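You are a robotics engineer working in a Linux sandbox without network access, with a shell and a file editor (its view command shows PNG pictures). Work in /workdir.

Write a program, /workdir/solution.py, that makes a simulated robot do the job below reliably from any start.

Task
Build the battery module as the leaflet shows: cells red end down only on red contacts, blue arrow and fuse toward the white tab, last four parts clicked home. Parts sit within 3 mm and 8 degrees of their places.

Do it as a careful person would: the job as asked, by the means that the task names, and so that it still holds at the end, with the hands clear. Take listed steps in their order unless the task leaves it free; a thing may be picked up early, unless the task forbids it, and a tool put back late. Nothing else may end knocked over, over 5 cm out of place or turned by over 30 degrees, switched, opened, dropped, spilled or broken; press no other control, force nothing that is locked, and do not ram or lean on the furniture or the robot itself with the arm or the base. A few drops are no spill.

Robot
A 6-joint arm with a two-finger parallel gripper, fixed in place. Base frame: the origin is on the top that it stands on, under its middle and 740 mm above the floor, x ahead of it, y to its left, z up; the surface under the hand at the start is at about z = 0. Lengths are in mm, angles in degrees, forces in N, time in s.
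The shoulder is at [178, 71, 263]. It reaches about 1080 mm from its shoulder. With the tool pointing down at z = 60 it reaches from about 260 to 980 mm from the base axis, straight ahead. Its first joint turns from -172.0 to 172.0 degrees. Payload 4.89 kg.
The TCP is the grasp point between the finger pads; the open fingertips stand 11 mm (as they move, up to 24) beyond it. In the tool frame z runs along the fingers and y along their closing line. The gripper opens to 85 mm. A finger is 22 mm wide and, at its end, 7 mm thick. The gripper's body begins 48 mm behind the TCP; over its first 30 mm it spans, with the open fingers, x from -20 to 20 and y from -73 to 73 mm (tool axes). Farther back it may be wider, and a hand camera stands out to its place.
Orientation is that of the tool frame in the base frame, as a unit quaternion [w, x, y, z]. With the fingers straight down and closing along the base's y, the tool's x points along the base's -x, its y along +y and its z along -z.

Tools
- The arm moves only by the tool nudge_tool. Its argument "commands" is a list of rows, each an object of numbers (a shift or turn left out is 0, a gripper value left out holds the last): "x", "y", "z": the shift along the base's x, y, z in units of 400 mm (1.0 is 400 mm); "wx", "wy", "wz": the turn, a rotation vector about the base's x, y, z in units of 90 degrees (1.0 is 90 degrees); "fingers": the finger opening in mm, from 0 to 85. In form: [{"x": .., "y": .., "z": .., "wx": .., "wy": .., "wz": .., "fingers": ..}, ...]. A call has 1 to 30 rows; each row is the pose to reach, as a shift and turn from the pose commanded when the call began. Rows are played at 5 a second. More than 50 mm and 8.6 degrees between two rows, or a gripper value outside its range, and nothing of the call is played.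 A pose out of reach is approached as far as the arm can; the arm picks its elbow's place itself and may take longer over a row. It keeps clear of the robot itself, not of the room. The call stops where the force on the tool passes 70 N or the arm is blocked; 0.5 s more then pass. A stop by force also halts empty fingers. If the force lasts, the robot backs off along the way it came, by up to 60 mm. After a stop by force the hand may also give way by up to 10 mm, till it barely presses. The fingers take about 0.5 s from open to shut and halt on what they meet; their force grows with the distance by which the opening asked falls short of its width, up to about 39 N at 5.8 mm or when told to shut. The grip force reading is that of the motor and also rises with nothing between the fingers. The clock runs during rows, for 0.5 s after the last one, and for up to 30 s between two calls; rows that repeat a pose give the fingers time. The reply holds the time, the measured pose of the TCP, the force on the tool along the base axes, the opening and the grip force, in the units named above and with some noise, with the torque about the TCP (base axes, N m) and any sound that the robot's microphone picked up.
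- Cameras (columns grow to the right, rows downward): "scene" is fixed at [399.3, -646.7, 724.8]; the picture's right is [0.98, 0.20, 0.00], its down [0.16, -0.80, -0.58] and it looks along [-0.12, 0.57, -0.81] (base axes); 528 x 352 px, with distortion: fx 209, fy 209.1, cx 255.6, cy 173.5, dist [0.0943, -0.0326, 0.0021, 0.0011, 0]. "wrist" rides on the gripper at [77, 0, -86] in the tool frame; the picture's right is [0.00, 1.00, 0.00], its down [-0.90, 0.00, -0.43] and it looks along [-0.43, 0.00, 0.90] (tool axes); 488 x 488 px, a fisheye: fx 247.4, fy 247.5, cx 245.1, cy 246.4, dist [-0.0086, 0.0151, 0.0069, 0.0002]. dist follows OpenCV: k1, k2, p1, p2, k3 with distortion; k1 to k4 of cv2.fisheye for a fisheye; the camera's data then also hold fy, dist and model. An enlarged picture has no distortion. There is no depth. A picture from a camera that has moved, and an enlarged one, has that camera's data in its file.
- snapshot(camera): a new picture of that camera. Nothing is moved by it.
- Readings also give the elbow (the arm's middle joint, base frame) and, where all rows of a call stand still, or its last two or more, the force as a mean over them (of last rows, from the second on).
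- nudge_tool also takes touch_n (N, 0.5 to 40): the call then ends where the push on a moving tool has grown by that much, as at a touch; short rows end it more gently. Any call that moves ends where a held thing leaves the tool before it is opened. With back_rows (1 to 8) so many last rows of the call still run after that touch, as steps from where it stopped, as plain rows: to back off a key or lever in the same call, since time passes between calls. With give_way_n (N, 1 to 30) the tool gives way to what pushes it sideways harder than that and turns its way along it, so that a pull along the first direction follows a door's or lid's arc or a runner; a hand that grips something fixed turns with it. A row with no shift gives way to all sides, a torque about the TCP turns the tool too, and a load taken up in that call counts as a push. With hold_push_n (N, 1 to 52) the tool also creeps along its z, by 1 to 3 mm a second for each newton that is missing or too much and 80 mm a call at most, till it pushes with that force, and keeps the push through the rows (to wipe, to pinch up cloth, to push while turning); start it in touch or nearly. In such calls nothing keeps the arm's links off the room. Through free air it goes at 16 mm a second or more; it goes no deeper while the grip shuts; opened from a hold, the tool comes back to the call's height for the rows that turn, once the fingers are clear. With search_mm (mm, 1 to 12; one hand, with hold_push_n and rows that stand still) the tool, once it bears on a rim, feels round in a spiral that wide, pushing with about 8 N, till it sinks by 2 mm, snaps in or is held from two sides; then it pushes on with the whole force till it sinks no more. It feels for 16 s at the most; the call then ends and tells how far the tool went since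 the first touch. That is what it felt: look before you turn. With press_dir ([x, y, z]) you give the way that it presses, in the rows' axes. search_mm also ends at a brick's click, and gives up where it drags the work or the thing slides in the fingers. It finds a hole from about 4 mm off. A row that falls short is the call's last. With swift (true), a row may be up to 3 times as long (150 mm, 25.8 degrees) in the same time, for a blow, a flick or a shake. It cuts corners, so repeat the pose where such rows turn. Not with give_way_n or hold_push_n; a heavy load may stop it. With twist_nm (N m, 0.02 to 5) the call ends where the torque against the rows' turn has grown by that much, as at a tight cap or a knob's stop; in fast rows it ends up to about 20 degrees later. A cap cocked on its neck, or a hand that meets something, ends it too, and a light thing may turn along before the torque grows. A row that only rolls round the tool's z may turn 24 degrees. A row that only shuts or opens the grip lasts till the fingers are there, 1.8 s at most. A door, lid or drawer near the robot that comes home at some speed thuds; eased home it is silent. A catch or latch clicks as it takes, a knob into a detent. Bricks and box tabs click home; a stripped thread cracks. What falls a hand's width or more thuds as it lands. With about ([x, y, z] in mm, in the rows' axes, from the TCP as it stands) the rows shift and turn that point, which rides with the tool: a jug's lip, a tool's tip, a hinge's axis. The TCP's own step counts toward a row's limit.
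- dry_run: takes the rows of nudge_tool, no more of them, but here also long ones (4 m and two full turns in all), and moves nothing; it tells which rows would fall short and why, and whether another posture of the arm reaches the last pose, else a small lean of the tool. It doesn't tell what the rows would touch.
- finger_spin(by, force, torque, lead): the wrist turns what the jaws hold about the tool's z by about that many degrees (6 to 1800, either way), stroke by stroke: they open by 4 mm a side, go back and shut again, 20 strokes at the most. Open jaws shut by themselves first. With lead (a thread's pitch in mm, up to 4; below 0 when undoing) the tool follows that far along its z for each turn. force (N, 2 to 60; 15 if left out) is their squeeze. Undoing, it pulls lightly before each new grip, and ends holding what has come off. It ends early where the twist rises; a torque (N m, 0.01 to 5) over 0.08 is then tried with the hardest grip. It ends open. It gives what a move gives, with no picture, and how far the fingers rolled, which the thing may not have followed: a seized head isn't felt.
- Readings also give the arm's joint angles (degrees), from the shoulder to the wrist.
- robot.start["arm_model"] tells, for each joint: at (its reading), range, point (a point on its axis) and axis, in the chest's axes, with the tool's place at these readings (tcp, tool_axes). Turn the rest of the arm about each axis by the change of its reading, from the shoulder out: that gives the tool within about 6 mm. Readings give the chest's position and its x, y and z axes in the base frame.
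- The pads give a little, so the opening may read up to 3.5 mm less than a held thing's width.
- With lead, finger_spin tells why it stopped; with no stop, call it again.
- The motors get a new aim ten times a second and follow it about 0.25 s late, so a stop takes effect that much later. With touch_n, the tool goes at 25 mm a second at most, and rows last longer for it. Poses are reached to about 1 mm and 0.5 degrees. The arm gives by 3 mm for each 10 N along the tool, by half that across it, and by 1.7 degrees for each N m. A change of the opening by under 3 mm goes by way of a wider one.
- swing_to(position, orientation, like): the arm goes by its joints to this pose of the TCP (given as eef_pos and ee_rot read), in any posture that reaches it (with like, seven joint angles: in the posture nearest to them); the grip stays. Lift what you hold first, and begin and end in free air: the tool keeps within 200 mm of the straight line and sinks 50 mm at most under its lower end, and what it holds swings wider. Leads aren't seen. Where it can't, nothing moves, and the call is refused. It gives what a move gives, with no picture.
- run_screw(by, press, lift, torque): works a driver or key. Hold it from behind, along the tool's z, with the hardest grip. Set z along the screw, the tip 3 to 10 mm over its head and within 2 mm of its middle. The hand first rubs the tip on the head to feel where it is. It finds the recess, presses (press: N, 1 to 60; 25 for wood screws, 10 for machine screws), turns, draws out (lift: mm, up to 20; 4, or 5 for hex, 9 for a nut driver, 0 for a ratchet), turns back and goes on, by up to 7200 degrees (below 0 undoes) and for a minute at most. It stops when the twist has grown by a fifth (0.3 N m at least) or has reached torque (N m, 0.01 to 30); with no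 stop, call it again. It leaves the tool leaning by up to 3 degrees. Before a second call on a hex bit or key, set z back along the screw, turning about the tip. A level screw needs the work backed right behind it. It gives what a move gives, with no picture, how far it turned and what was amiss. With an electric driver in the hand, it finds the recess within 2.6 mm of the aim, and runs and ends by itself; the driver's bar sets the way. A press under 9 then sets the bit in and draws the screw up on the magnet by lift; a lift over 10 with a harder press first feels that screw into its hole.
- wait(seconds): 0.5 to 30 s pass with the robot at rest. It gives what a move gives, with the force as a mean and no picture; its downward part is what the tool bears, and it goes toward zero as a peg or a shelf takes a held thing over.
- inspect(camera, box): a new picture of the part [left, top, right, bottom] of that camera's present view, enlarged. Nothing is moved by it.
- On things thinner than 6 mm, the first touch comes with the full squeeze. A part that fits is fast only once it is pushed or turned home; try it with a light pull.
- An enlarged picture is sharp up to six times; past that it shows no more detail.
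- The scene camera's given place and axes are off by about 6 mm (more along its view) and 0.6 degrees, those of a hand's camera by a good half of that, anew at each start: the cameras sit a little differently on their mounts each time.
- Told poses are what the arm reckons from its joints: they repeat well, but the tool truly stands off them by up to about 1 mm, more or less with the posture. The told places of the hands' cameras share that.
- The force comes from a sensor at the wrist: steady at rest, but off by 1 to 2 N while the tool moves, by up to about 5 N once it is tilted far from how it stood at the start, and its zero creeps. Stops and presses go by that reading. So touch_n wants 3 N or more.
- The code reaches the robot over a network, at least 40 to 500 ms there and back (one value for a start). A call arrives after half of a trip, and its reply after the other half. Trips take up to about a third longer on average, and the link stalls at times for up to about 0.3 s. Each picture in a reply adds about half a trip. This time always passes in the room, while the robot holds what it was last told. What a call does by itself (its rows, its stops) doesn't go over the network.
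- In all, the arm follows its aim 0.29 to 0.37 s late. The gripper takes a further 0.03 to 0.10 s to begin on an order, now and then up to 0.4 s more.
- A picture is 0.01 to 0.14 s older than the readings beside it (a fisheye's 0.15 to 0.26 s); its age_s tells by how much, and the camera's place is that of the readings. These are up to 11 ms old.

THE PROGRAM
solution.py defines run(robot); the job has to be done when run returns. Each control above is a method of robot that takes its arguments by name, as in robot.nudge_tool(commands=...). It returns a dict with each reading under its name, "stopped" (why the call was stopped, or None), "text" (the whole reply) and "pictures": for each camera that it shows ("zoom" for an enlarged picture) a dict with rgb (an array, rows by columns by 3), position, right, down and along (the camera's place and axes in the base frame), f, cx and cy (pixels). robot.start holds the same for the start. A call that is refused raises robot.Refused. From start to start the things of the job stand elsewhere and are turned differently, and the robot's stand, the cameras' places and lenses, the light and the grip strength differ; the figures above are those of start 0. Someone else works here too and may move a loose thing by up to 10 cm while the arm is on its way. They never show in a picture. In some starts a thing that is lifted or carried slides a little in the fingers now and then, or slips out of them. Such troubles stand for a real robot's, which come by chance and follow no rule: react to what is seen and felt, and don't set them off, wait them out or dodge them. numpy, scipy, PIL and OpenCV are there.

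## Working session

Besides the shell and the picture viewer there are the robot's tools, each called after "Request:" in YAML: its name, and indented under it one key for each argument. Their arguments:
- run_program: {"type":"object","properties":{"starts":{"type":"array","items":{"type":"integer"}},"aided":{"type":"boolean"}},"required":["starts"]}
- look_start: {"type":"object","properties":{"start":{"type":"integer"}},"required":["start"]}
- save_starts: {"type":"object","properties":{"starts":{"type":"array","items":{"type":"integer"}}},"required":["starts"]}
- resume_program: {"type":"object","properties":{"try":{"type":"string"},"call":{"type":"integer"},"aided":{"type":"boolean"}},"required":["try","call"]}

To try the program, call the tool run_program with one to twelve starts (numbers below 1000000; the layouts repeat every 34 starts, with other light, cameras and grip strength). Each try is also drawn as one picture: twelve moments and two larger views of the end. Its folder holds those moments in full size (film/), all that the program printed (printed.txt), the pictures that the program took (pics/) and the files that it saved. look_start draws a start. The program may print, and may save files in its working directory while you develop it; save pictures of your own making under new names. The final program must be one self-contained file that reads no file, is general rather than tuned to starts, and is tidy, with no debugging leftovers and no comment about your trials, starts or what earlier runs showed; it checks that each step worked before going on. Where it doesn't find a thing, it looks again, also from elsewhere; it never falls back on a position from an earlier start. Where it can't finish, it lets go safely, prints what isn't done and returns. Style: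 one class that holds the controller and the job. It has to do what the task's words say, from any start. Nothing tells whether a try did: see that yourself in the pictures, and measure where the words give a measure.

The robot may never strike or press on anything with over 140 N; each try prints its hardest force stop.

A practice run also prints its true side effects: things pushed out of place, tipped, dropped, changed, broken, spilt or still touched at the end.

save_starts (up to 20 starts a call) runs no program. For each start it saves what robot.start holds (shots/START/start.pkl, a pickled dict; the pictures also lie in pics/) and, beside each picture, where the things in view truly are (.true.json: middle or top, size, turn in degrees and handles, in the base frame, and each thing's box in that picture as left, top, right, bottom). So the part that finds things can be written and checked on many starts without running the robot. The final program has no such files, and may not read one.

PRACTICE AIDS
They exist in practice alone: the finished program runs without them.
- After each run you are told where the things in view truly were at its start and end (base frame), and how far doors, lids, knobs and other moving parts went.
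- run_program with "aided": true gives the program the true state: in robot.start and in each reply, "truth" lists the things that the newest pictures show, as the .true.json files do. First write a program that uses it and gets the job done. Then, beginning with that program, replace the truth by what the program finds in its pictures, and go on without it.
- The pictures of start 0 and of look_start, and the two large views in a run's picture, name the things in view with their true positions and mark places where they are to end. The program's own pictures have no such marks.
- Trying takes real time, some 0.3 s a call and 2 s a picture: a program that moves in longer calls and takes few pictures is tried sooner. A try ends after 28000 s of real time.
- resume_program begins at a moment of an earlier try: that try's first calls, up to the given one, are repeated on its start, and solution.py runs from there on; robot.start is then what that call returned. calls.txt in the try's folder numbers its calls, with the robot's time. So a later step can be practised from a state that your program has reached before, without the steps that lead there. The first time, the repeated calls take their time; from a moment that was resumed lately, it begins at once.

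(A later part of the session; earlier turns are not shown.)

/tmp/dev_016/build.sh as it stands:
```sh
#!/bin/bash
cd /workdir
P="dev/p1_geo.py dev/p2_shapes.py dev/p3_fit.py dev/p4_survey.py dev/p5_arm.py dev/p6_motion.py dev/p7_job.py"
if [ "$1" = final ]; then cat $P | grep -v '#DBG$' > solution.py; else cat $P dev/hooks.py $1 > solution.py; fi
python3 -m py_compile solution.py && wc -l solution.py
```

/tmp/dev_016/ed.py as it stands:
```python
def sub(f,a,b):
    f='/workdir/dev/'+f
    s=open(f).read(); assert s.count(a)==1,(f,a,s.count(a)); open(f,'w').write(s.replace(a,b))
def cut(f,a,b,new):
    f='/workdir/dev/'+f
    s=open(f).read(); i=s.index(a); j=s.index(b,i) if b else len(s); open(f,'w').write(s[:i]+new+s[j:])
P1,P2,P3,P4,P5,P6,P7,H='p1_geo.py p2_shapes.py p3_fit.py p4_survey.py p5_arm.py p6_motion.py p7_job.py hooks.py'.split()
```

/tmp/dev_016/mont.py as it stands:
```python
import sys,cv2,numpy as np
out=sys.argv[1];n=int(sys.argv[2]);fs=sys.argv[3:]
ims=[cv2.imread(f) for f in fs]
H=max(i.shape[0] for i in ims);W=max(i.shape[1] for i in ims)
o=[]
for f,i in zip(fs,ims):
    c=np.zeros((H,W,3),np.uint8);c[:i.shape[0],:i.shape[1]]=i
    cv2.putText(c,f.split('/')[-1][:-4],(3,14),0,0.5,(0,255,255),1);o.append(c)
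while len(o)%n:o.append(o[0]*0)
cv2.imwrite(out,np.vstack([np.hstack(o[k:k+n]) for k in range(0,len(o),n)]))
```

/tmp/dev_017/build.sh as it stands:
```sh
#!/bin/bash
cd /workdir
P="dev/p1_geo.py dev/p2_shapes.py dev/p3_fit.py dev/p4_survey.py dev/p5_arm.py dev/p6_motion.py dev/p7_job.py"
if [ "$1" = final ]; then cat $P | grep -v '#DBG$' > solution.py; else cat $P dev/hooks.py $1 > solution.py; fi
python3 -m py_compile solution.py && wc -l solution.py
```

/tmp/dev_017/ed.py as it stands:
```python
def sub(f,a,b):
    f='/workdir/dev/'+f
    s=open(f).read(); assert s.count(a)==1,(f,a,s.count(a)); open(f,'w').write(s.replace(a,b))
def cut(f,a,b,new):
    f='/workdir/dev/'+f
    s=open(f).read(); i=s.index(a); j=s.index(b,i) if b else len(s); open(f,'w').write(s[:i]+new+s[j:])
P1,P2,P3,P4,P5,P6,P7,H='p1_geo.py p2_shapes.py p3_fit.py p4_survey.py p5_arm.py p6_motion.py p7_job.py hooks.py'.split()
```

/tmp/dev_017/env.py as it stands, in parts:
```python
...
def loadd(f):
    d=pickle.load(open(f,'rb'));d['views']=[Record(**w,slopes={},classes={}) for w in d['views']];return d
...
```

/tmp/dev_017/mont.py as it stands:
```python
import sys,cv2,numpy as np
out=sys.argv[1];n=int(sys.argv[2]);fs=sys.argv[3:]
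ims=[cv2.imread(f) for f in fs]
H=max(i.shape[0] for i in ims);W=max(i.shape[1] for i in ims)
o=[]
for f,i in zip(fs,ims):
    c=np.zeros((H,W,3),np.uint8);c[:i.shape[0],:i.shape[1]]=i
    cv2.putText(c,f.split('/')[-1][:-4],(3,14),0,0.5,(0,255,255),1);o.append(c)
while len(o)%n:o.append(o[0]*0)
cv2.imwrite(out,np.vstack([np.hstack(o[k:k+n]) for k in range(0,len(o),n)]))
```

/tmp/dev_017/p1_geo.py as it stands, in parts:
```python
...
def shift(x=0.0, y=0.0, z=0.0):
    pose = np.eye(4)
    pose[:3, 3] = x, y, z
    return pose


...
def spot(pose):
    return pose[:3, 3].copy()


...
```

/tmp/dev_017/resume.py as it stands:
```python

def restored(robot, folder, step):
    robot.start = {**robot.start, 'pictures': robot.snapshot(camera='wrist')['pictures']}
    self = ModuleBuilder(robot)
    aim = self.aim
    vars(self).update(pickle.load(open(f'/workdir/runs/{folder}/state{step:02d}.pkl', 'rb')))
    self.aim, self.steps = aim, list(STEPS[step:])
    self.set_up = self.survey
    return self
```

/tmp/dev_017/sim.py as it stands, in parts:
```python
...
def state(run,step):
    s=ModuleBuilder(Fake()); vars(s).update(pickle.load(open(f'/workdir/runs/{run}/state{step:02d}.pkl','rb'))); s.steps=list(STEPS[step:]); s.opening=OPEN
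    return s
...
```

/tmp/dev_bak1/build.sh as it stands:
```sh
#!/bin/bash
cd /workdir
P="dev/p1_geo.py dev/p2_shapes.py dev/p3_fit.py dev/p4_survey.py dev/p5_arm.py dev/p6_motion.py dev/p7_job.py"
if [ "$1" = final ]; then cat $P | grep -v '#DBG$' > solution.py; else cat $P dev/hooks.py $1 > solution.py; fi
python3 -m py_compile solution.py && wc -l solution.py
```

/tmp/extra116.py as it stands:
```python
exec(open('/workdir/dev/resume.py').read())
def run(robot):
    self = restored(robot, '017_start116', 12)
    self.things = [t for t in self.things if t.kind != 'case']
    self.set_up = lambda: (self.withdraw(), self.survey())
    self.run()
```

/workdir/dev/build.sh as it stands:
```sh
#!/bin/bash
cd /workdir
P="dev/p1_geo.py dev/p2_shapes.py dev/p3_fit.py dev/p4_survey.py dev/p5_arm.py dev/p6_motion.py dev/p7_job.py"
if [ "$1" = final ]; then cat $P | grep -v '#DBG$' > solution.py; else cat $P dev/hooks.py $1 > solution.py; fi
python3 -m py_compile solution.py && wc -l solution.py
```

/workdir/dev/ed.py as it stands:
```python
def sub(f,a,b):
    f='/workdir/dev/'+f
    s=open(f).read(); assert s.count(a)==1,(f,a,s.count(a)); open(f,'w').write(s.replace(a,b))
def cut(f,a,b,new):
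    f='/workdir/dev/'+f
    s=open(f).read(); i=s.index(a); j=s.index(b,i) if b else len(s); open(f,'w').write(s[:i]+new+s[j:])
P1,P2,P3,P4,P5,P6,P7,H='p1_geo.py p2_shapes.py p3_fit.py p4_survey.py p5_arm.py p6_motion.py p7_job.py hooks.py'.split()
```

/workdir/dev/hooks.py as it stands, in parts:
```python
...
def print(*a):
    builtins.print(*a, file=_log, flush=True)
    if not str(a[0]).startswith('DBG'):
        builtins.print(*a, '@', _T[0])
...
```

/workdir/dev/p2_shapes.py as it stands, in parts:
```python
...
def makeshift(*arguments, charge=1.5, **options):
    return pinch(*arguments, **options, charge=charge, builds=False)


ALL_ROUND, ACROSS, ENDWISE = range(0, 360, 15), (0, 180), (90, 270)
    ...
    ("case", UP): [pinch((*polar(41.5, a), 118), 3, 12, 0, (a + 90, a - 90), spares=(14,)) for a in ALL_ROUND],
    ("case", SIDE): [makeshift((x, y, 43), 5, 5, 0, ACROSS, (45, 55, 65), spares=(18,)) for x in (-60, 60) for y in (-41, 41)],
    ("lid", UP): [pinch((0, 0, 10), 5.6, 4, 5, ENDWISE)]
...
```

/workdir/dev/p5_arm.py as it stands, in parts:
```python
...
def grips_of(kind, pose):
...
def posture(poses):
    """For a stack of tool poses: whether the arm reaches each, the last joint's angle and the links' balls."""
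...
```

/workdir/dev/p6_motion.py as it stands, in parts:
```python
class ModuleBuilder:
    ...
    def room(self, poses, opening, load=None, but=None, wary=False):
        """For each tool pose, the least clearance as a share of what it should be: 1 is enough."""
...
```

```bash
cd /workdir && cat runs/019_start116/log.txt | cut -c1-260; ls runs/019_start116 | head -60
```

```text
DBG stock [] missing {'case': 1}
DBG stock [('rest', 201, -372, 0.84)] missing {'case': 1}
DBG stock [] missing {'case': 1}
DBG stock [] missing {'case': 1}
DBG STEP 12 case t 777.6
DBG 1 t787 locate case 0.31 [ 616.7 -473.3   40.4] tilt 90.7 [0.17] | true-est [-26.7  20.3   2.6] tilt 90 yaw -125.0
Trouble: the case is not where it was seen.
DBG stock [] missing {'case': 1}
DBG stock [] missing {'case': 1}
DBG stock [] missing {'case': 1}
DBG stock [] missing {'case': 1}
DBG STEP 12 case t 825.6
DBG 2 t832 locate case 0.11 [ 584.  -466.9   43. ] tilt 90.0 [0.11] | true-est [ 6.  13.9  0. ] tilt 90 yaw -125.0
DBG 3 t837 locate case 0.26 [ 614.8 -473.5   43.1] tilt 91.5 [0.19] | true-est [-24.8  20.5  -0.1] tilt 90 yaw -125.0
DBG 4 t837 free case 0.60 [ 588.3 -454.6   41. ] tilt 89.6 | true-est [1.7 1.6 2. ] tilt 90 yaw -125.0
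DBG no way [ 599.9 -482.2  195.9] [] [3.]
Trouble: there is no clear way.
DBG stock [] missing {}
DBG STEP 12 case t 854.3
DBG 5 t860 locate case 0.89 [ 589.3 -454.9   41. ] tilt 90.0 [0.89] | true-est [0.7 1.9 2. ] tilt 90 yaw -125.0
DBG 6 t865 locate case 0.66 [ 589.5 -454.4   41. ] tilt 90.0 [0.66] | true-est [0.5 1.4 2. ] tilt 90 yaw -125.0
DBG 7 t865 free case 0.72 [ 589.3 -454.7   41.3] tilt 90.1 | true-est [0.7 1.7 1.7] tilt 90 yaw -125.0
DBG no way [ 588.2 -454.8  193.8] [] [3.]
Trouble: there is no clear way.
DBG stock [] missing {}
DBG stock [] missing {}
DBG STEP 12 case t 892.8
DBG 8 t898 locate case 0.79 [ 588.9 -455.3   41.3] tilt 90.0 [0.79] | true-est [1.1 2.3 1.7] tilt 90 yaw -125.0
DBG 9 t904 locate case 0.65 [ 589.1 -454.7   41.3] tilt 90.0 [0.65] | true-est [0.9 1.7 1.7] tilt 90 yaw -125.0
DBG 10 t904 free case 0.67 [ 589.1 -454.5   41.1] tilt 90.2 | true-est [0.9 1.5 1.9] tilt 90 yaw -125.0
DBG no way [ 589.5 -454.8  194.3] [] [3.]
Trouble: there is no clear way.
DBG stock [] missing {}
DBG stock [] missing {}
DBG STEP 12 case t 930.6
DBG 11 t936 locate case 0.78 [ 588.9 -455.3   41.4] tilt 90.0 [0.29] | true-est [1.1 2.3 1.6] tilt 90 yaw -125.0
DBG 12 t941 locate case 0.69 [ 589.1 -455.    41.3] tilt 90.0 [0.69] | true-est [0.9 2.  1.7] tilt 90 yaw -125.0
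DBG 13 t941 free case 0.73 [ 589.1 -454.8   41.4] tilt 89.8 | true-est [0.9 1.8 1.6] tilt 90 yaw -125.0
DBG no way [ 589.2 -454.5  193.5] [] [3.]
Trouble: there is no clear way.
DBG stock [] missing {}
DBG stock [] missing {}
DBG stock [] missing {}
DBG STEP 12 case t 979.8
DBG 14 t986 locate case 0.76 [ 588.9 -455.2   41.4] tilt 90.0 [0.2] | true-est [1.1 2.2 1.6] tilt 90 yaw -125.0
DBG 15 t993 locate case 0.66 [ 589.1 -454.8   41.3] tilt 90.0 [0.66] | true-est [0.9 1.8 1.7] tilt 90 yaw -125.0
DBG 16 t993 free case 0.66 [ 589.3 -454.5   40.9] tilt 89.7 | true-est [0.7 1.5 2.1] tilt 90 yaw -125.0
DBG no way [ 589.4 -455.2  194. ] [] [3.]
Trouble: there is no clear way.
DBG stock [] missing {}
DBG stock [] missing {}
DBG stock [] missing {}
DBG STEP 12 case t 1028.9
DBG 17 t1035 locate case 0.80 [ 588.4 -454.5   41.3] tilt 89.8 [0.79] | true-est [1.6 1.5 1.7] tilt 90 yaw -125.0
DBG 18 t1045 locate case 0.78 [ 589.  -454.1   41.3] tilt 90.0 [0.78] | true-est [1.  1.1 1.7] tilt 90 yaw -125.0
DBG 19 t1045 free case 0.76 [ 589.  -454.1   40.8] tilt 90.0 | true-est [1.  1.1 2.2] tilt 90 yaw -125.0
DBG no way [ 589.5 -454.5  194. ] [] [3.]
Trouble: there is no clear way.
DBG stock [] missing {}
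DBG stock [] missing {}
DBG stock [] missing {}
DBG travel option 1 True
DBG stock [] missing {}
DBG STEP 12 case t 1094.8
DBG 20 t1101 locate case 0.76 [ 589.1 -455.2   41.3] tilt 90.0 [0.76] | true-est [0.9 2.2 1.7] tilt 90 yaw -125.0
DBG 21 t1107 locate case 0.49 [ 588.7 -454.5   41.3] tilt 90.0 [0.48] | true-est [1.3 1.5 1.7] tilt 90 yaw -125.0
DBG 22 t1107 free case 0.56 [ 588.7 -454.6   41.5] tilt 90.0 | true-est [1.3 1.6 1.5] tilt 90 yaw -125.0
DBG no way [ 589.2 -454.2  194.2] [] [3.]
Trouble: there is no clear way.
DBG stock [] missing {}
DBG stock [] missing {}
DBG stock [] missing {}
DBG travel option 1 True
DBG stock [] missing {}
DBG STEP 12 case t 1153.1
DBG 23 t1158 locate case 0.80 [ 588.8 -455.    41.5] tilt 90.0 [0.8] | true-est [1.2 2.  1.5] tilt 90 yaw -125.0
DBG 24 t1163 locate case 0.52 [ 588.5 -454.6   41.2] tilt 90.3 [0.48] | true-est [1.5 1.6 1.8] tilt 90 yaw -125.0
DBG 25 t1163 free case 0.54 [ 586.9 -454.2   38.5] tilt 87.4 | true-est [3.1 1.2 4.5] tilt 90 yaw -125.0
DBG no way [ 588.6 -454.7  194.5] [] [3.]
Trouble: there is no clear way.
DBG stock [] missing {}
DBG stock [] missing {}
DBG stock [] missing {}
DBG stock [] missing {}
DBG STEP 12 case t 1205.2
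DBG 26 t1212 locate case 0.81 [ 588.6 -455.    41.5] tilt 90.1 [0.78] | true-est [1.4 2.  1.5] tilt 90 yaw -125.0
DBG 27 t1216 locate case 0.68 [ 588.8 -454.7   41.5] tilt 90.0 [0.68] | true-est [1.2 1.7 1.5] tilt 90 yaw -125.0
DBG 28 t1216 free case 0.68 [ 588.7 -454.7   41.2] tilt 90.1 | true-est [1.3 1.7 1.8] tilt 90 yaw -125.0
DBG no way [ 588.3 -454.4  194.4] [] [3.]
Trouble: there is no clear way.
DBG stock [] missing {}
DBG stock [] missing {}
DBG stock [] missing {}
DBG no way [ 286.8 -408.8  339.9] [] [3.]
Trouble: there is no clear way.
DBG stock [] missing {}
DBG stock [] missing {}
DBG stock [] missing {}
DBG no way [ 829.7 -234.1  339.7] [] [3.]
Trouble: there is no clear way.
Given up, as too many tries have failed.  Not done: case, lid.
calls.txt
d001.jpg
d001.pkl
d002.jpg
d002.pkl
d003.jpg
d003.pkl
d004.jpg
d004.pkl
d005.jpg
d006.jpg
d006.pkl
d007.jpg
d007.pkl
d008.jpg
d009.jpg
d009.pkl
d010.jpg
d010.pkl
d011.jpg
d012.jpg
d012.pkl
d013.jpg
d013.pkl
d014.jpg
d015.jpg
d015.pkl
d016.jpg
d016.pkl
d017.jpg
d018.jpg
d018.pkl
d019.jpg
d019.pkl
d020.jpg
d021.jpg
d021.pkl
d022.jpg
d022.pkl
d023.jpg
d024.jpg
d024.pkl
d025.jpg
d025.pkl
d026.jpg
d027.jpg
d027.pkl
d028.jpg
d028.pkl
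film
film.png
log.txt
pics
printed.txt
solution.py
state12.pkl
```

```bash
cd /workdir && python3 dev/mont.py dev/m.png 3 runs/019_start116/d001.jpg runs/019_start116/d003.jpg runs/019_start116/d004.jpg runs/019_start116/d005.jpg runs/019_start116/d007.jpg runs/019_start116/d018.jpg; cat dev/sim.py; cat dev/env.py
```

```text
exec(open('/workdir/dev/env.py').read())
exec(''.join(l for f in ('p6_motion','p7_job') for l in open(f'/workdir/dev/{f}.py') if not l.rstrip().endswith('#DBG')))
class Fake:
    Refused=ValueError
    start=pickle.load(open('/workdir/shots/0/start.pkl','rb'))
    def dry_run(self,commands): return {'text':''}
def state(run,step):
    s=ModuleBuilder(Fake()); vars(s).update(pickle.load(open(f'/workdir/runs/{run}/state{step:02d}.pkl','rb'))); s.steps=list(STEPS[step:]); s.opening=OPEN
    return s
def show(gs,n=5):
    for g in gs[:n]: print('   pt',g.at.point,'w',g.at.width,'lean',g.lean,'open',g.opening,'room %.2f'%g.room,'suits',g.suits,'cost %.2f'%g.cost)
NAMES={'bus plate':'bus plate','spacer sleeve':'sleeve','guard board':'board','retainer cap':'cap','orange fuse':'fuse','module case':'case','module lid':'lid','green battery cell':'cell','cell rack':'rack','board rest':'rest','fuse block':'fuse block'}
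def layout(n):
    al={}
    for f in ('scene','wrist'):
        for x in json.load(open(f'/workdir/shots/{n}/pics/000_{f}.true.json'))['things']: al[x['name'],tuple(x['centre'])]=x
    s=ModuleBuilder(Fake()); s.things=[]
    for x in al.values():
        c=x['centre']
        if x['name']=='contact base': s.base=standing(*c[:2],0,x['yaw']-90)@shift(-3.5); s.fixed=[thing_at('fixture',s.base)]
        elif x['name'] in NAMES:
            k=NAMES[x['name']]
            if x['tilt']>45:
                p=standing(*c[:2],0,x['yaw']-90*(k=='fuse'))@resting(k,SIDE)
                if k=='fuse': p=p@shift(z=6)
            else: p=standing(*c[:2],x['foot_top_z'][0] if k=='cell' else 0,x['yaw']-90*(k!='rack'))
            s.things.append(thing_at(k,p)); s.things[-1].true=x
    return s
import json,pickle,glob,sys,time
for _f in ('p1_geo','p2_shapes','p3_fit','p4_survey','p5_arm'): exec(open(f'/workdir/dev/{_f}.py').read())
np.set_printoptions(precision=2,suppress=True,linewidth=160)
def loadpic(f):
    f=f[:-4] if f.endswith('.png') else f
    p=json.load(open(f+'.json'));p['rgb']=cv2.imread(f+'.png')[:,:,::-1].copy();return p
def draw(view,shape,pose,screens=(),img=None,col=(255,255,0)):
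    a=view.rgb.copy() if img is None else img
    _,px,_,_=outline(view,shape,pose,[*screens,*view.screens])
    for u in px: cv2.circle(a,(int(round(u[0]*16)),int(round(u[1]*16))),12,col,-1,cv2.LINE_AA,4)
    return a
def sheet(ims,n,out='/workdir/dev/m.png',scale=1):
    H=max(i.shape[0] for i in ims);W=max(i.shape[1] for i in ims);o=[]
    for i in ims:
        c=np.zeros((H,W,3),np.uint8);c[:i.shape[0],:i.shape[1]]=i;o.append(c)
    while len(o)%n:o.append(o[0]*0)
    a=np.vstack([np.hstack(o[k:k+n]) for k in range(0,len(o),n)])
    if scale!=1:a=cv2.resize(a,None,fx=scale,fy=scale,interpolation=cv2.INTER_AREA)
    cv2.imwrite(out,a[:,:,::-1])
def rectify(view,pose,half,ppm=5):
    t=np.arange(-half*ppm,half*ppm+1)/ppm;X,Y=np.meshgrid(t,-t)
    return sample(view.rgb,project(view,carry(pose,np.dstack([X,Y,0*X]))))
def grid(a,half,ppm,step=10):
    a=a.copy()
    for k in range(-int(half//step)*step,int(half)+1,step):
        q=int(round((k+half)*ppm));a[q,::4]=(255,255,0) if k else (255,0,255);a[::4,q]=(255,255,0) if k else (255,0,255)
    return a
def loadd(f):
    d=pickle.load(open(f,'rb'));d['views']=[Record(**w,slopes={},classes={}) for w in d['views']];return d
def sharp(V,sh,p,screens=()):
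    t=[]
    for v in V:
        _,px,n,sc=outline(v,sh,p,[*screens,*v.screens]);c=contrast(slopes(v,0.2*sc),px,n);t.append(np.mean(c/(c+0.1)))
    return np.mean(t)
def tune(sets,make,P,spread=[2,2,0,0,0,3],steps=(0.4,0.4,0.2,0.2,0.1,0.1)):
    for step in steps:
        for d in sets: d['pose']=fit(d['views'],make(**P),d['pose'],spread,reaches=(1.2,0.8),screens=d['screens'])[0]
        for k in P:
            sc=[np.mean([sharp(d['views'],make(**{**P,k:P[k]+j*step}),d['pose'],d['screens']) for d in sets]) for j in(-2,-1,0,1,2)];P[k]=round(P[k]+(np.argmax(sc)-2)*step,2)
    print({k:float(v) for k,v in P.items()},[round(fit(d['views'],make(**P),d['pose'],spread,screens=d['screens'])[1],2) for d in sets])
```

View /workdir/dev/m.png

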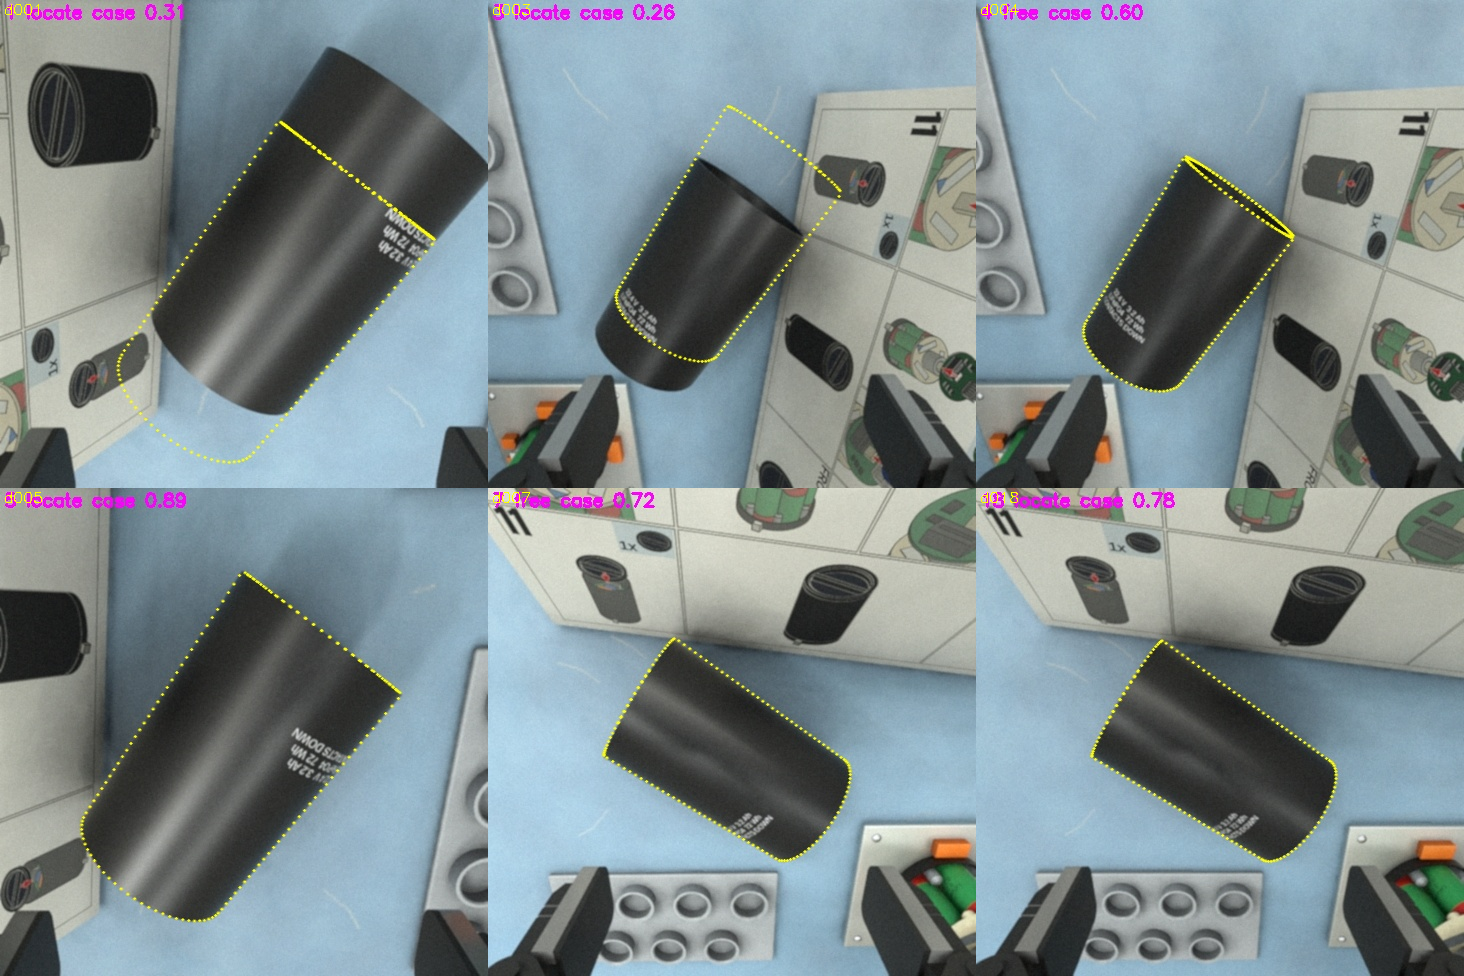

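```bash
cd /workdir && python3 - <<'EOF'
exec(open('/workdir/dev/ed.py').read())
sub(P2,'''[makeshift((x, y, 43), 5, 5, 0, ACROSS, (45, 55, 65), spares=(18,)) for x in (-60, 60) for y in (-41, 41)]''',
 '''[makeshift((x, y, 42), 5, 11, 0, ACROSS, (28, 35, 45), spares=(16,)) for x in (-71, 71) for y in (-41, 41)]''')
EOF
cat > /tmp/t1.py <<'EOF'
exec(open('/workdir/dev/sim.py').read())
s=state('019_start116',12)
d=loadd('/workdir/runs/019_start116/d007.pkl')
c=[t for t in s.things if t.kind=='case'][0]; c.pose=d['pose']
print([(t.kind,spot(t.pose)) for t in s.fixed+s.things])
for g in grips_of('case',c.pose):
    print(g.at.point,g.lean,spot(g.pose),g.pose[:3,2],s.room([g.pose,g.pose@shift(z=-20),g.pose@shift(z=-45)],g.opening,but=c),posture(g.pose[None])[:2])
EOF
python3 /tmp/t1.py
```

```text
[('fixture', array([ 398.94, -311.53,    0.  ])), ('leaflet', array([ 497.95, -512.52,    0.  ])), ('lid', array([  44.95, -392.55,    0.  ])), ('rack', array([ 647.94, -275.51,    0.  ])), ('fuse block', array([ 143.94, -296.54,    0.  ])), ('rest', array([ 554.95, -512.52,    0.  ])), ('case', array([ 533.4 , -415.94,   41.4 ]))]
[-71. -41.  42.] 28 [ 502.52 -444.32   52.39] [ 0.38 -0.27 -0.88] [ 0.26 -0.35 -0.22] (array([ True]), array([-24.86]))
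[-71. -41.  42.] 35 [ 501.39 -443.54   51.55] [ 0.47 -0.33 -0.82] [-0.38 -0.48 -0.87] (array([ True]), array([-24.65]))
[-71. -41.  42.] 45 [ 499.93 -442.54   50.07] [ 0.58 -0.41 -0.71] [-0.49 -0.95 -0.99] (array([ True]), array([-23.46]))
[-71. -41.  42.] -45 [ 499.93 -442.54   50.07] [ 0.58 -0.41 -0.71] [ 0.14 -0.1  -0.89] (array([ True]), array([156.54]))
[-71. -41.  42.] -35 [ 501.39 -443.54   51.55] [ 0.47 -0.33 -0.82] [0.36 0.6  0.31] (array([ True]), array([155.35]))
[-71. -41.  42.] -28 [ 502.52 -444.32   52.39] [ 0.38 -0.27 -0.88] [1.26 1.37 1.21] (array([ True]), array([155.14]))
[-71.  41.  42.] 28 [ 549.28 -376.96   51.76] [ 0.38 -0.27 -0.88] [-0.37 -1.14 -0.02] (array([ True]), array([-16.84]))
[-71.  41.  42.] 35 [ 548.15 -376.18   50.92] [ 0.47 -0.33 -0.82] [-1.27 -1.02 -1.28] (array([ True]), array([-16.66]))
[-71.  41.  42.] 45 [ 546.69 -375.18   49.45] [ 0.58 -0.41 -0.71] [-1.38 -2.22 -1.32] (array([ True]), array([-15.77]))
[-71.  41.  42.] -45 [ 546.69 -375.18   49.45] [ 0.58 -0.41 -0.71] [ 0.01 -0.86 -1.76] (array([ True]), array([164.23]))
[-71.  41.  42.] -35 [ 548.15 -376.18   50.92] [ 0.47 -0.33 -0.82] [ 0.71 -0.03 -0.16] (array([ True]), array([163.34]))
[-71.  41.  42.] -28 [ 549.28 -376.96   51.76] [ 0.38 -0.27 -0.88] [1.35 0.83 1.32] (array([ True]), array([163.16]))
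[ 71. -41.  42.] -45 [ 631.92 -534.17   49.77] [-0.59  0.4  -0.71] [-9. -9. -9.] (array([False]), array([-10.26]))
[ 71. -41.  42.] -35 [ 630.48 -533.16   51.25] [-0.48  0.32 -0.82] [-9. -9. -9.] (array([False]), array([-12.41]))
[ 71. -41.  42.] -28 [ 629.36 -532.37   52.1 ] [-0.39  0.26 -0.88] [-6.02 -3.9  -9.  ] (array([ True]), array([-13.81]))
[ 71. -41.  42.] 28 [ 629.36 -532.37   52.1 ] [-0.39  0.26 -0.88] [-6.02 -3.9  -9.  ] (array([ True]), array([166.19]))
[ 71. -41.  42.] 35 [ 630.48 -533.16   51.25] [-0.48  0.32 -0.82] [-9. -9. -9.] (array([False]), array([167.59]))
[ 71. -41.  42.] 45 [ 631.92 -534.17   49.77] [-0.59  0.4  -0.71] [-9. -9. -9.] (array([False]), array([169.74]))
[71. 41. 42.] -45 [ 678.68 -466.81   49.14] [-0.59  0.4  -0.71] [-9. -9. -9.] (array([False]), array([-6.73]))
[71. 41. 42.] -35 [ 677.24 -465.8    50.63] [-0.48  0.32 -0.82] [-9. -9. -9.] (array([False]), array([-8.19]))
[71. 41. 42.] -28 [ 676.12 -465.01   51.47] [-0.39  0.26 -0.88] [ 1.73  2.   -9.  ] (array([ True]), array([-9.15]))
[71. 41. 42.] 28 [ 676.12 -465.01   51.47] [-0.39  0.26 -0.88] [-9. -9. -9.] (array([False]), array([170.85]))
[71. 41. 42.] 35 [ 677.24 -465.8    50.63] [-0.48  0.32 -0.82] [-9. -9. -9.] (array([False]), array([171.81]))
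[71. 41. 42.] 45 [ 678.68 -466.81   49.14] [-0.59  0.4  -0.71] [-9. -9. -9.] (array([False]), array([173.27]))
```

```bash
cd /workdir && dev/build.sh /tmp/extra116.py
```

```text
1808 solution.py
```

Request:
resume_program:
  try: "runs/017_start116"
  call: 520
  aided: true

```text
start 116: the program ran to its end; ended at 1410 s after 581 calls; force stops 0; side effects: none; picture: runs/020_start116/film.png
truly, at the start (base frame, mm): green battery cell middle [798.0, -241.0, 33.0], turned 157.0 degrees; green battery cell middle [676.0, -303.0, 39.0], turned 143.0 degrees; green battery cell middle [644.0, -382.0, 33.0], turned -24.0 degrees; green battery cell middle [523.0, -323.0, 33.0], turned 153.0 degrees; green battery cell middle [702.0, -247.0, 39.0], turned -148.0 degrees; green battery cell middle [554.0, -99.0, 33.0], turned -22.0 degrees; green battery cell middle [493.0, -139.0, 33.0], turned 95.0 degrees; bus plate middle [351.0, -137.0, 27.0], turned 28.0 degrees; spacer sleeve middle [234.0, -246.0, 13.0], turned 37.0 degrees; guard board middle [248.0, -359.0, 16.0], turned 34.0 degrees; retainer cap middle [48.0, -517.0, 9.0], turned -51.0 degrees; orange fuse middle [55.0, -241.0, 5.0], turned 158.0 degrees; module case middle [541.0, -413.0, 68.0], turned -158.0 degrees; module lid middle [48.0, -392.0, 7.0], turned -168.0 degrees; board rest middle [206.0, -375.0, 5.0], turned 177.0 degrees; module leaflet middle [486.0, -606.0, 133.0], turned 173.0 degrees
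truly, at the end (base frame, mm): module case middle [401.0, -312.0, 92.0], turned -48.0 degrees; module lid middle [401.0, -312.0, 161.0], turned -119.0 degrees; contact base middle [400.0, -307.0, 22.0], turned -179.0 degrees; board rest middle [205.0, -374.0, 5.0], turned 178.0 degrees; module leaflet middle [486.0, -608.0, 133.0], turned 173.0 degrees; fuse block middle [145.0, -295.0, 9.0], turned 180.0 degrees; cell rack middle [651.0, -274.0, 9.0], turned -180.0 degrees
Trouble: the case is not where it was seen. @ 788.5
Trouble: the case has left the fingers. @ 867.6
Trouble: a part has not clicked home. @ 1097.0
Trouble: a part has not clicked home. @ 1121.3
Trouble: a part has not clicked home. @ 1145.0
Trouble: a part has not clicked home. @ 1170.3
Trouble: a part has not clicked home. @ 1196.5
Trouble: a part has not clicked home. @ 1223.9
Trouble: a part has not clicked home. @ 1252.0
Trouble: a part has not clicked home. @ 1281.3
Trouble: a part has not clicked home. @ 1311.3
Trouble: a part has not clicked home. @ 1342.0
Trouble: a part has not clicked home. @ 1373.6
Trouble: a part has not clicked home. @ 1407.1
Given up, as too many tries have failed.  Not done: the last click. @ 1407.1
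```

```bash
cd /workdir && grep -v 'DBG creep' runs/020_start116/log.txt | cut -c1-220 | head -60; grep 'DBG creep' runs/020_start116/log.txt | head -40 | cut -c1-80
```

```text
DBG stock [] missing {'case': 1}
DBG stock [('rest', 204, -372, 0.84)] missing {'case': 1}
DBG stock [] missing {'case': 1}
DBG stock [] missing {'case': 1}
DBG STEP 12 case t 778.7
DBG 1 t788 locate case 0.33 [ 616.4 -473.1   40.1] tilt 90.5 [0.19] | true-est [-26.4  20.1   2.9] tilt 90 yaw -125.0
Trouble: the case is not where it was seen.
DBG stock [] missing {'case': 1}
DBG stock [] missing {'case': 1}
DBG stock [] missing {'case': 1}
DBG stock [] missing {'case': 1}
DBG STEP 12 case t 827.9
DBG 2 t836 locate case 0.15 [ 583.9 -467.    43. ] tilt 90.0 [0.15] | true-est [ 6.1 14.   0. ] tilt 90 yaw -125.0
DBG 3 t841 locate case 0.26 [ 615.1 -473.6   39.2] tilt 90.7 [0.2] | true-est [-25.1  20.6   3.8] tilt 90 yaw -125.0
DBG 4 t841 free case 0.58 [ 588.4 -454.6   40.9] tilt 89.6 | true-est [1.6 1.6 2.1] tilt 90 yaw -125.0
DBG grip case lean -28 room 1.23 suits False open 21
DBG 5 t853 locate case 0.40 [ 589.3 -454.7   42.1] tilt 90.3 [0.38] | true-est [0.7 1.7 0.9] tilt 90 yaw -125.0
DBG squeeze gap 3.2 F [ 0.  -2.   1.2] off [ 0.2 -0.1  0.2]
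DBG heard: thud 2 nudge_tool
DBG reply 867.6 [ 512.6 -267.7  196.3] [-0.8  0.4  1. ] 0.0 ['heard: thud', 'stopped in row 14: the held thing left the tool; the commanded pose is now the measured one']
Trouble: the case has left the fingers.
DBG stock [] missing {'case': 1}
DBG stock [] missing {'case': 1}
DBG stock [] missing {'case': 1}
DBG travel option 1 True
DBG stock [] missing {'case': 1}
DBG STEP 12 case t 908.5
DBG 6 t916 locate case 0.61 [ 535.4 -475.4   41.2] tilt 90.0 [0.24] | true-est [1.6 1.4 1.8] tilt 90 yaw 71.0
DBG grip case lean -28 room 2.99 suits False open 21
DBG 7 t921 locate case 0.53 [ 535.  -475.3   41.2] tilt 90.9 [0.46] | true-est [2.  1.3 1.8] tilt 90 yaw 71.0
DBG squeeze gap 3.6 F [-1.1  2.8  4.1] off [0.3 0.2 0.2]
DBG 8 t949 locate case 0.56 [ 513.9 -135.    68. ] tilt 0.0 [0.56] | true-est [1.1 1.  0. ] tilt 0 yaw -18.0
DBG grip case lean 0 room 3.0 suits True open 17
DBG 9 t951 locate case 0.50 [ 514.  -134.9   68. ] tilt 0.0 [0.5] | true-est [1.  0.9 0. ] tilt 0 yaw -18.0
DBG squeeze gap 3.2 F [ 0.2 -0.4  1.6] off [ 0.1 -0.1  0. ]
DBG 10 t962 in hand case 0.62 [ 399.  -312.5  235.7] tilt 0.4 [-0.  -1.6  0.8] [ 0.5 -0.2  0.2] | true-est [1.  1.5 0.3] tilt 0 yaw -49.0
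DBG felt [-0.8 -1.4 59. ] [-0.4  0.3  1.6] True
DBG 11 t974 in hand case 0.58 [ 396.7 -313.2  162.6] tilt 0.7 [ 0.1 -1.5 -0.2] [0.5 0.  0.1] | true-est [1.3 1.2 0.4] tilt 0 yaw -49.0
DBG felt [ 0.3 -0.4  4. ] [0.  0.7 0.8] False
DBG heard: snap 3 nudge_tool
DBG 12 t998 built case 0.73 [ 398.4 -311.8   92.3] tilt 0.3 [-0.7 -0.6  0.3] [-0.2  0.1  0.2] | true-est [ 0.6  0.8 -0.3] tilt 0 yaw -49.0
DBG STEP 13 lid t 997.9
DBG 13 t1002 locate lid 0.93 [  45.7 -393.1    7. ] tilt 0.0 [0.93] | true-est [2.3 1.1 0. ] tilt 0 yaw -168.0
DBG grip lid lean -25 room 1.79 suits False open 19.6
DBG 14 t1006 locate lid 0.86 [  45.7 -393.2    7. ] tilt 0.0 [0.86] | true-est [2.3 1.2 0. ] tilt 0 yaw -168.0
DBG squeeze gap 6.0 F [-0.2  1.   1.6] off [-0.  -0.3 -0.3]
DBG 15 t1020 in hand lid 0.78 [ 487.6 -130.2   51.5] tilt 0.9 [-1.1  1.4  0.3] [ 0.2  0.6 -0.9] | true-est [1.4 1.2 0.5] tilt 0 yaw -90.0
DBG 16 t1032 locate lid 0.83 [ 488.  -132.1    7. ] tilt 0.0 [0.83] | true-est [-0.   1.1  0. ] tilt 0 yaw -90.0
DBG grip lid lean 0 room 3.0 suits True open 19.6
DBG 17 t1034 locate lid 0.81 [ 488. -132.    7.] tilt 0.0 [0.81] | true-est [0. 1. 0.] tilt 0 yaw -90.0
DBG squeeze gap 6.0 F [-0.2  0.1  2. ] off [-0.5  0.2 -0.5]
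DBG 18 t1046 in hand lid 0.78 [ 397.2 -311.1  185.3] tilt 0.4 [0.2 1.3 1.6] [ 0.2  0.2 -0.6] | true-est [1.8 1.1 1.7] tilt 0 yaw -120.0
DBG felt [ 0.1 -0.2  3.9] [-0.3  0.4  1.6] False
DBG heard: snap, pop 3 nudge_tool
DBG 19 t1075 built lid 0.84 [ 397.7 -311.4  160.1] tilt 0.2 [-0.6  0.7 -0.7] [-0.1  0.2 -0. ] | true-est [1.3 1.4 0.9] tilt 0 yaw -120.0
Trouble: a part has not clicked home.
Trouble: a part has not clicked home.
Trouble: a part has not clicked home.
Trouble: a part has not clicked home.
Trouble: a part has not clicked home.
DBG creep 9.8 [-0.1  0.3  0.5]
DBG creep 8.5 [-0.6 -0.1  0.9]
DBG creep 8.3 [-0.1  0.2  0.7]
DBG creep 7.0 [ 0.  -0.2  0.7]
DBG creep 6.1 [-0.3  0.5  1.7]
DBG creep 6.1 [0.3 0.8 1.8]
DBG creep 5.8 [0.7 0.7 3.8]
DBG creep 5.0 [1.  1.1 4.2]
DBG creep 8.7 [-0.7  0.7 -0.6]
DBG creep 8.7 [-0.6  0.9 -0.4]
DBG creep 7.5 [0.2 0.8 0.6]
DBG creep 6.5 [0.1 0.  0. ]
DBG creep 6.0 [-0.4 -0.4  1.6]
DBG creep 6.0 [-0.1 -0.6  1.7]
DBG creep 5.8 [0.1 1.  5.2]
DBG creep 5.8 [0.4 1.  4.8]
DBG creep 5.7 [0.  0.4 7.7]
DBG creep 5.6 [ 1.1  1.5 10.1]
DBG creep 5.6 [1.1 1.4 9.8]
DBG creep 5.5 [-0.4  0.5 12.4]
DBG creep 4.7 [ 1.3  3.1 13.3]
DBG creep 4.6 [-0.8  1.2 15.5]
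DBG creep 4.6 [-0.2  3.  15.7]
DBG creep 4.6 [ 0.5  2.2 17.9]
DBG creep 4.6 [ 0.1  4.5 20.1]
DBG creep 4.5 [ 0.5  3.3 22.3]
DBG creep 4.5 [ 0.6  3.4 22.7]
DBG creep 4.5 [-0.2  3.2 24.8]
DBG creep 4.5 [-0.4  3.8 27.7]
DBG creep 11.0 [-0.7 -0.1  0.2]
DBG creep 11.0 [-0.7 -0.2  0.3]
DBG creep 10.0 [-0.4 -0.1 -0.1]
DBG creep 8.8 [-0.5  0.3  0. ]
DBG creep 7.7 [-0.1  0.3 -0.3]
DBG creep 7.6 [-0.6  0.6  2.2]
DBG creep 7.6 [-0.5  0.8  2.5]
DBG creep 7.6 [-1.3  1.4  5.3]
DBG creep 7.5 [-0.2  1.7  7.6]
DBG creep 7.5 [-0.7  2.2 10.8]
DBG creep 7.5 [-0.8  2.4 10.9]
```

View /workdir/runs/020_start116/film.png

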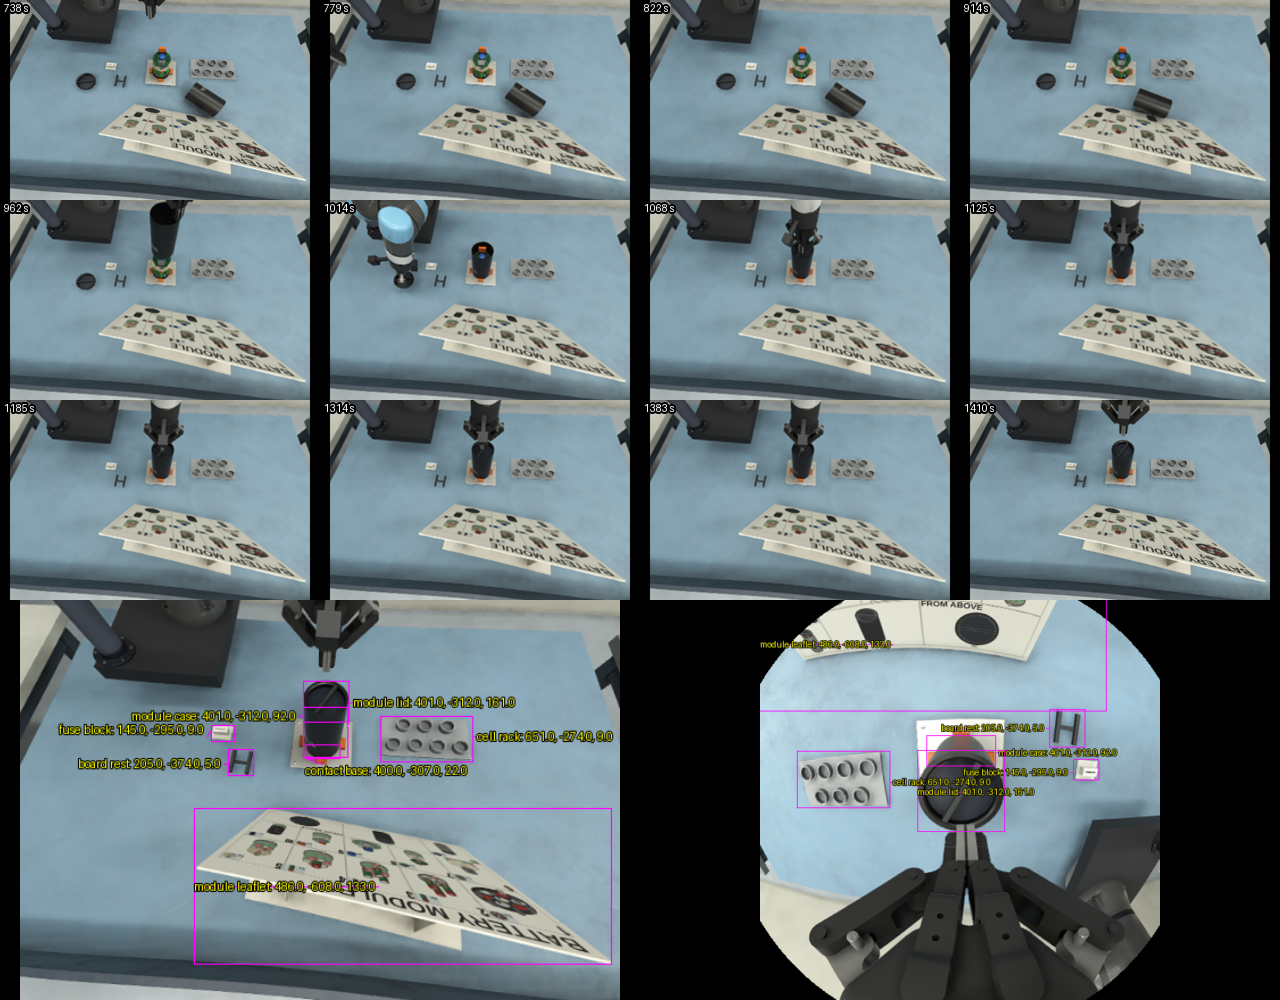

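```bash
cd /workdir && grep -n -B14 -A4 'snap, pop' runs/020_start116/log.txt | cut -c1-150; echo; grep -c pop runs/01[67]*/log.txt; grep -B6 -A3 'pop' runs/01[67]*/log.txt | cut -c1-150 | head -90
```

```text
60-DBG 18 t1046 in hand lid 0.78 [ 397.2 -311.1  185.3] tilt 0.4 [0.2 1.3 1.6] [ 0.2  0.2 -0.6] | true-est [1.8 1.1 1.7] tilt 0 yaw -120.0
61-DBG felt [ 0.1 -0.2  3.9] [-0.3  0.4  1.6] False
62-DBG creep 8.7 [-0.7  0.7 -0.6]
63-DBG creep 8.7 [-0.6  0.9 -0.4]
64-DBG creep 7.5 [0.2 0.8 0.6]
65-DBG creep 6.5 [0.1 0.  0. ]
66-DBG creep 6.0 [-0.4 -0.4  1.6]
67-DBG creep 6.0 [-0.1 -0.6  1.7]
68-DBG creep 5.8 [0.1 1.  5.2]
69-DBG creep 5.8 [0.4 1.  4.8]
70-DBG creep 5.7 [0.  0.4 7.7]
71-DBG creep 5.6 [ 1.1  1.5 10.1]
72-DBG creep 5.6 [1.1 1.4 9.8]
73-DBG creep 5.5 [-0.4  0.5 12.4]
74:DBG heard: snap, pop 3 nudge_tool
75-DBG creep 4.7 [ 1.3  3.1 13.3]
76-DBG creep 4.6 [-0.8  1.2 15.5]
77-DBG creep 4.6 [-0.2  3.  15.7]
78-DBG creep 4.6 [ 0.5  2.2 17.9]

runs/016_start103/log.txt:0
runs/016_start105/log.txt:0
runs/016_start107/log.txt:0
runs/016_start108/log.txt:0
runs/016_start113/log.txt:0
runs/016_start116/log.txt:0
runs/016_start118/log.txt:0
runs/016_start119/log.txt:0
runs/016_start123/log.txt:0
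runs/016_start124/log.txt:0
runs/016_start129/log.txt:0
runs/016_start132/log.txt:0
runs/017_start105/log.txt:2
runs/017_start108/log.txt:0
runs/017_start113/log.txt:0
runs/017_start116/log.txt:0
runs/017_start118/log.txt:2
runs/017_start123/log.txt:0
runs/017_start124/log.txt:0
runs/017_start145/log.txt:0
runs/017_start159/log.txt:4
runs/017_start160/log.txt:0
runs/017_start164/log.txt:0
runs/017_start165/log.txt:1
runs/017_start105/log.txt-DBG creep 0.0 [-1.4  0.6  2.1]
runs/017_start105/log.txt-DBG creep 0.0 [-1.1  0.3  3.5]
runs/017_start105/log.txt-DBG creep -0.3 [-1.3  0.4  5.7]
runs/017_start105/log.txt-DBG felt [ 0.3 -0.3  7.7] [-1.3  0.4  8.4] False
runs/017_start105/log.txt-DBG creep 13.7 [-1.2  0.4  5.6]
runs/017_start105/log.txt-DBG creep 13.3 [-1.2 -0.1  8.3]
runs/017_start105/log.txt:DBG heard: pop 0 nudge_tool
runs/017_start105/log.txt-DBG creep 11.0 [-1.   2.2  5. ]
runs/017_start105/log.txt:Trouble: a part has popped out.
runs/017_start105/log.txt-DBG stock [] missing {}
runs/017_start105/log.txt-DBG 76 t759 in hand fuse 0.86 [604.3 -86.1  46.7] tilt 87.5 [ 2.3 -1.2  2.9] [0.  2.6 0.1] | true-est [-1.3  2.1  0.3] tilt 
runs/017_start105/log.txt-DBG STEP 11 fuse t 768.8
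--
runs/017_start118/log.txt-DBG felt [ 1.4  3.6 54.6] [-0.9 -0.3  1.2] True
runs/017_start118/log.txt-DBG felt [ 0.9  3.5 58. ] [-0.3 -0.5 -0.8] True
runs/017_start118/log.txt-DBG felt [ 1.4  3.6 59.5] [-1.1  0.2  1.4] True
runs/017_start118/log.txt-DBG felt [ 0.8  3.8 57.9] [-0.3  0.  -0.9] True
runs/017_start118/log.txt-DBG felt [-0.3  0.7  6. ] [-0.2  0.9 -1. ] True
runs/017_start118/log.txt-DBG felt [  1.5   2.8 101. ] [-1.1 -0.4  1.7] True
runs/017_start118/log.txt:DBG heard: pop 1 nudge_tool
runs/017_start118/log.txt-DBG felt [  1.1   4.4 100.1] [-0.7 -0.2 -0.4] True
runs/017_start118/log.txt:Trouble: a part has popped out.
runs/017_start118/log.txt-DBG stock [] missing {}
runs/017_start118/log.txt-DBG 92 t1041 in hand case 0.53 [ 600.2 -471.5  109.3] tilt 0.5 [ 0.7 -1.7  4.1] [ 0.6  0.2 -0.1] | true-est [-0.2  0.5  0.7]
runs/017_start118/log.txt-DBG STEP 12 case t 1050.2
--
runs/017_start159/log.txt-DBG creep 13.8 [ 0.3 -0.1  0. ]
runs/017_start159/log.txt-DBG creep 13.1 [-0.1  0.3  1.3]
runs/017_start159/log.txt-DBG creep 12.8 [0.3 0.3 2.7]
runs/017_start159/log.txt-DBG creep 12.6 [ 0.1 -0.1  4.5]
runs/017_start159/log.txt-DBG creep 12.3 [0.  0.  5.8]
runs/017_start159/log.txt-DBG creep 12.0 [-0.3  0.4  8.5]
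runs/017_start159/log.txt:DBG heard: pop 0 nudge_tool
runs/017_start159/log.txt-DBG creep 9.1 [0.1 1.2 4.5]
runs/017_start159/log.txt:Trouble: a part has popped out.
runs/017_start159/log.txt-DBG stock [] missing {}
runs/017_start159/log.txt-DBG 65 t656 in hand fuse 0.87 [524.1 -83.8  49.8] tilt 89.5 [ 1.1 -0.1 -0.9] [-0.1  1.  -0. ] | true-est [-3.1  1.8  2.2] ti
runs/017_start159/log.txt-DBG STEP 11 fuse t 665.6
--
runs/017_start159/log.txt-DBG creep 3.0 [-0.1  0.5  2.5]
runs/017_start159/log.txt-DBG creep 2.9 [-0.2  0.5  3.9]
runs/017_start159/log.txt-DBG creep 2.6 [-0.2  1.3  6. ]
runs/017_start159/log.txt-DBG creep 2.6 [0.  0.9 5.8]
runs/017_start159/log.txt-DBG creep 2.3 [-0.3  1.1  9.2]
runs/017_start159/log.txt-DBG creep 2.2 [0.  0.3 8.7]
runs/017_start159/log.txt:DBG heard: pop 0 nudge_tool
runs/017_start159/log.txt-DBG creep -0.2 [-0.3  1.2  6. ]
runs/017_start159/log.txt:Trouble: a part has popped out.
runs/017_start159/log.txt-DBG stock [] missing {}
runs/017_start159/log.txt-DBG no way [ 807.2 -278.4  340.2] [] [3.]
runs/017_start159/log.txt-Trouble: there is no clear way.
--
runs/017_start165/log.txt-DBG creep 9.7 [1.1 1.5 6.1]
runs/017_start165/log.txt-DBG creep 9.7 [0.8 1.2 6.2]
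runs/017_start165/log.txt-DBG creep 8.5 [-0.6  2.1  7.4]
runs/017_start165/log.txt-DBG creep 7.3 [0.7 0.9 6.4]
runs/017_start165/log.txt-DBG creep 7.0 [-0.2  1.   7.2]
runs/017_start165/log.txt-DBG creep 7.0 [0.  0.8 7.2]
runs/017_start165/log.txt:DBG heard: pop, snap 1 nudge_tool
runs/017_start165/log.txt-DBG creep 6.0 [-0.2  1.   7.8]
runs/017_start165/log.txt-DBG creep 5.7 [0.1 2.5 9.8]
runs/017_start165/log.txt-DBG creep 5.2 [-0.5  1.7  9.6]
```

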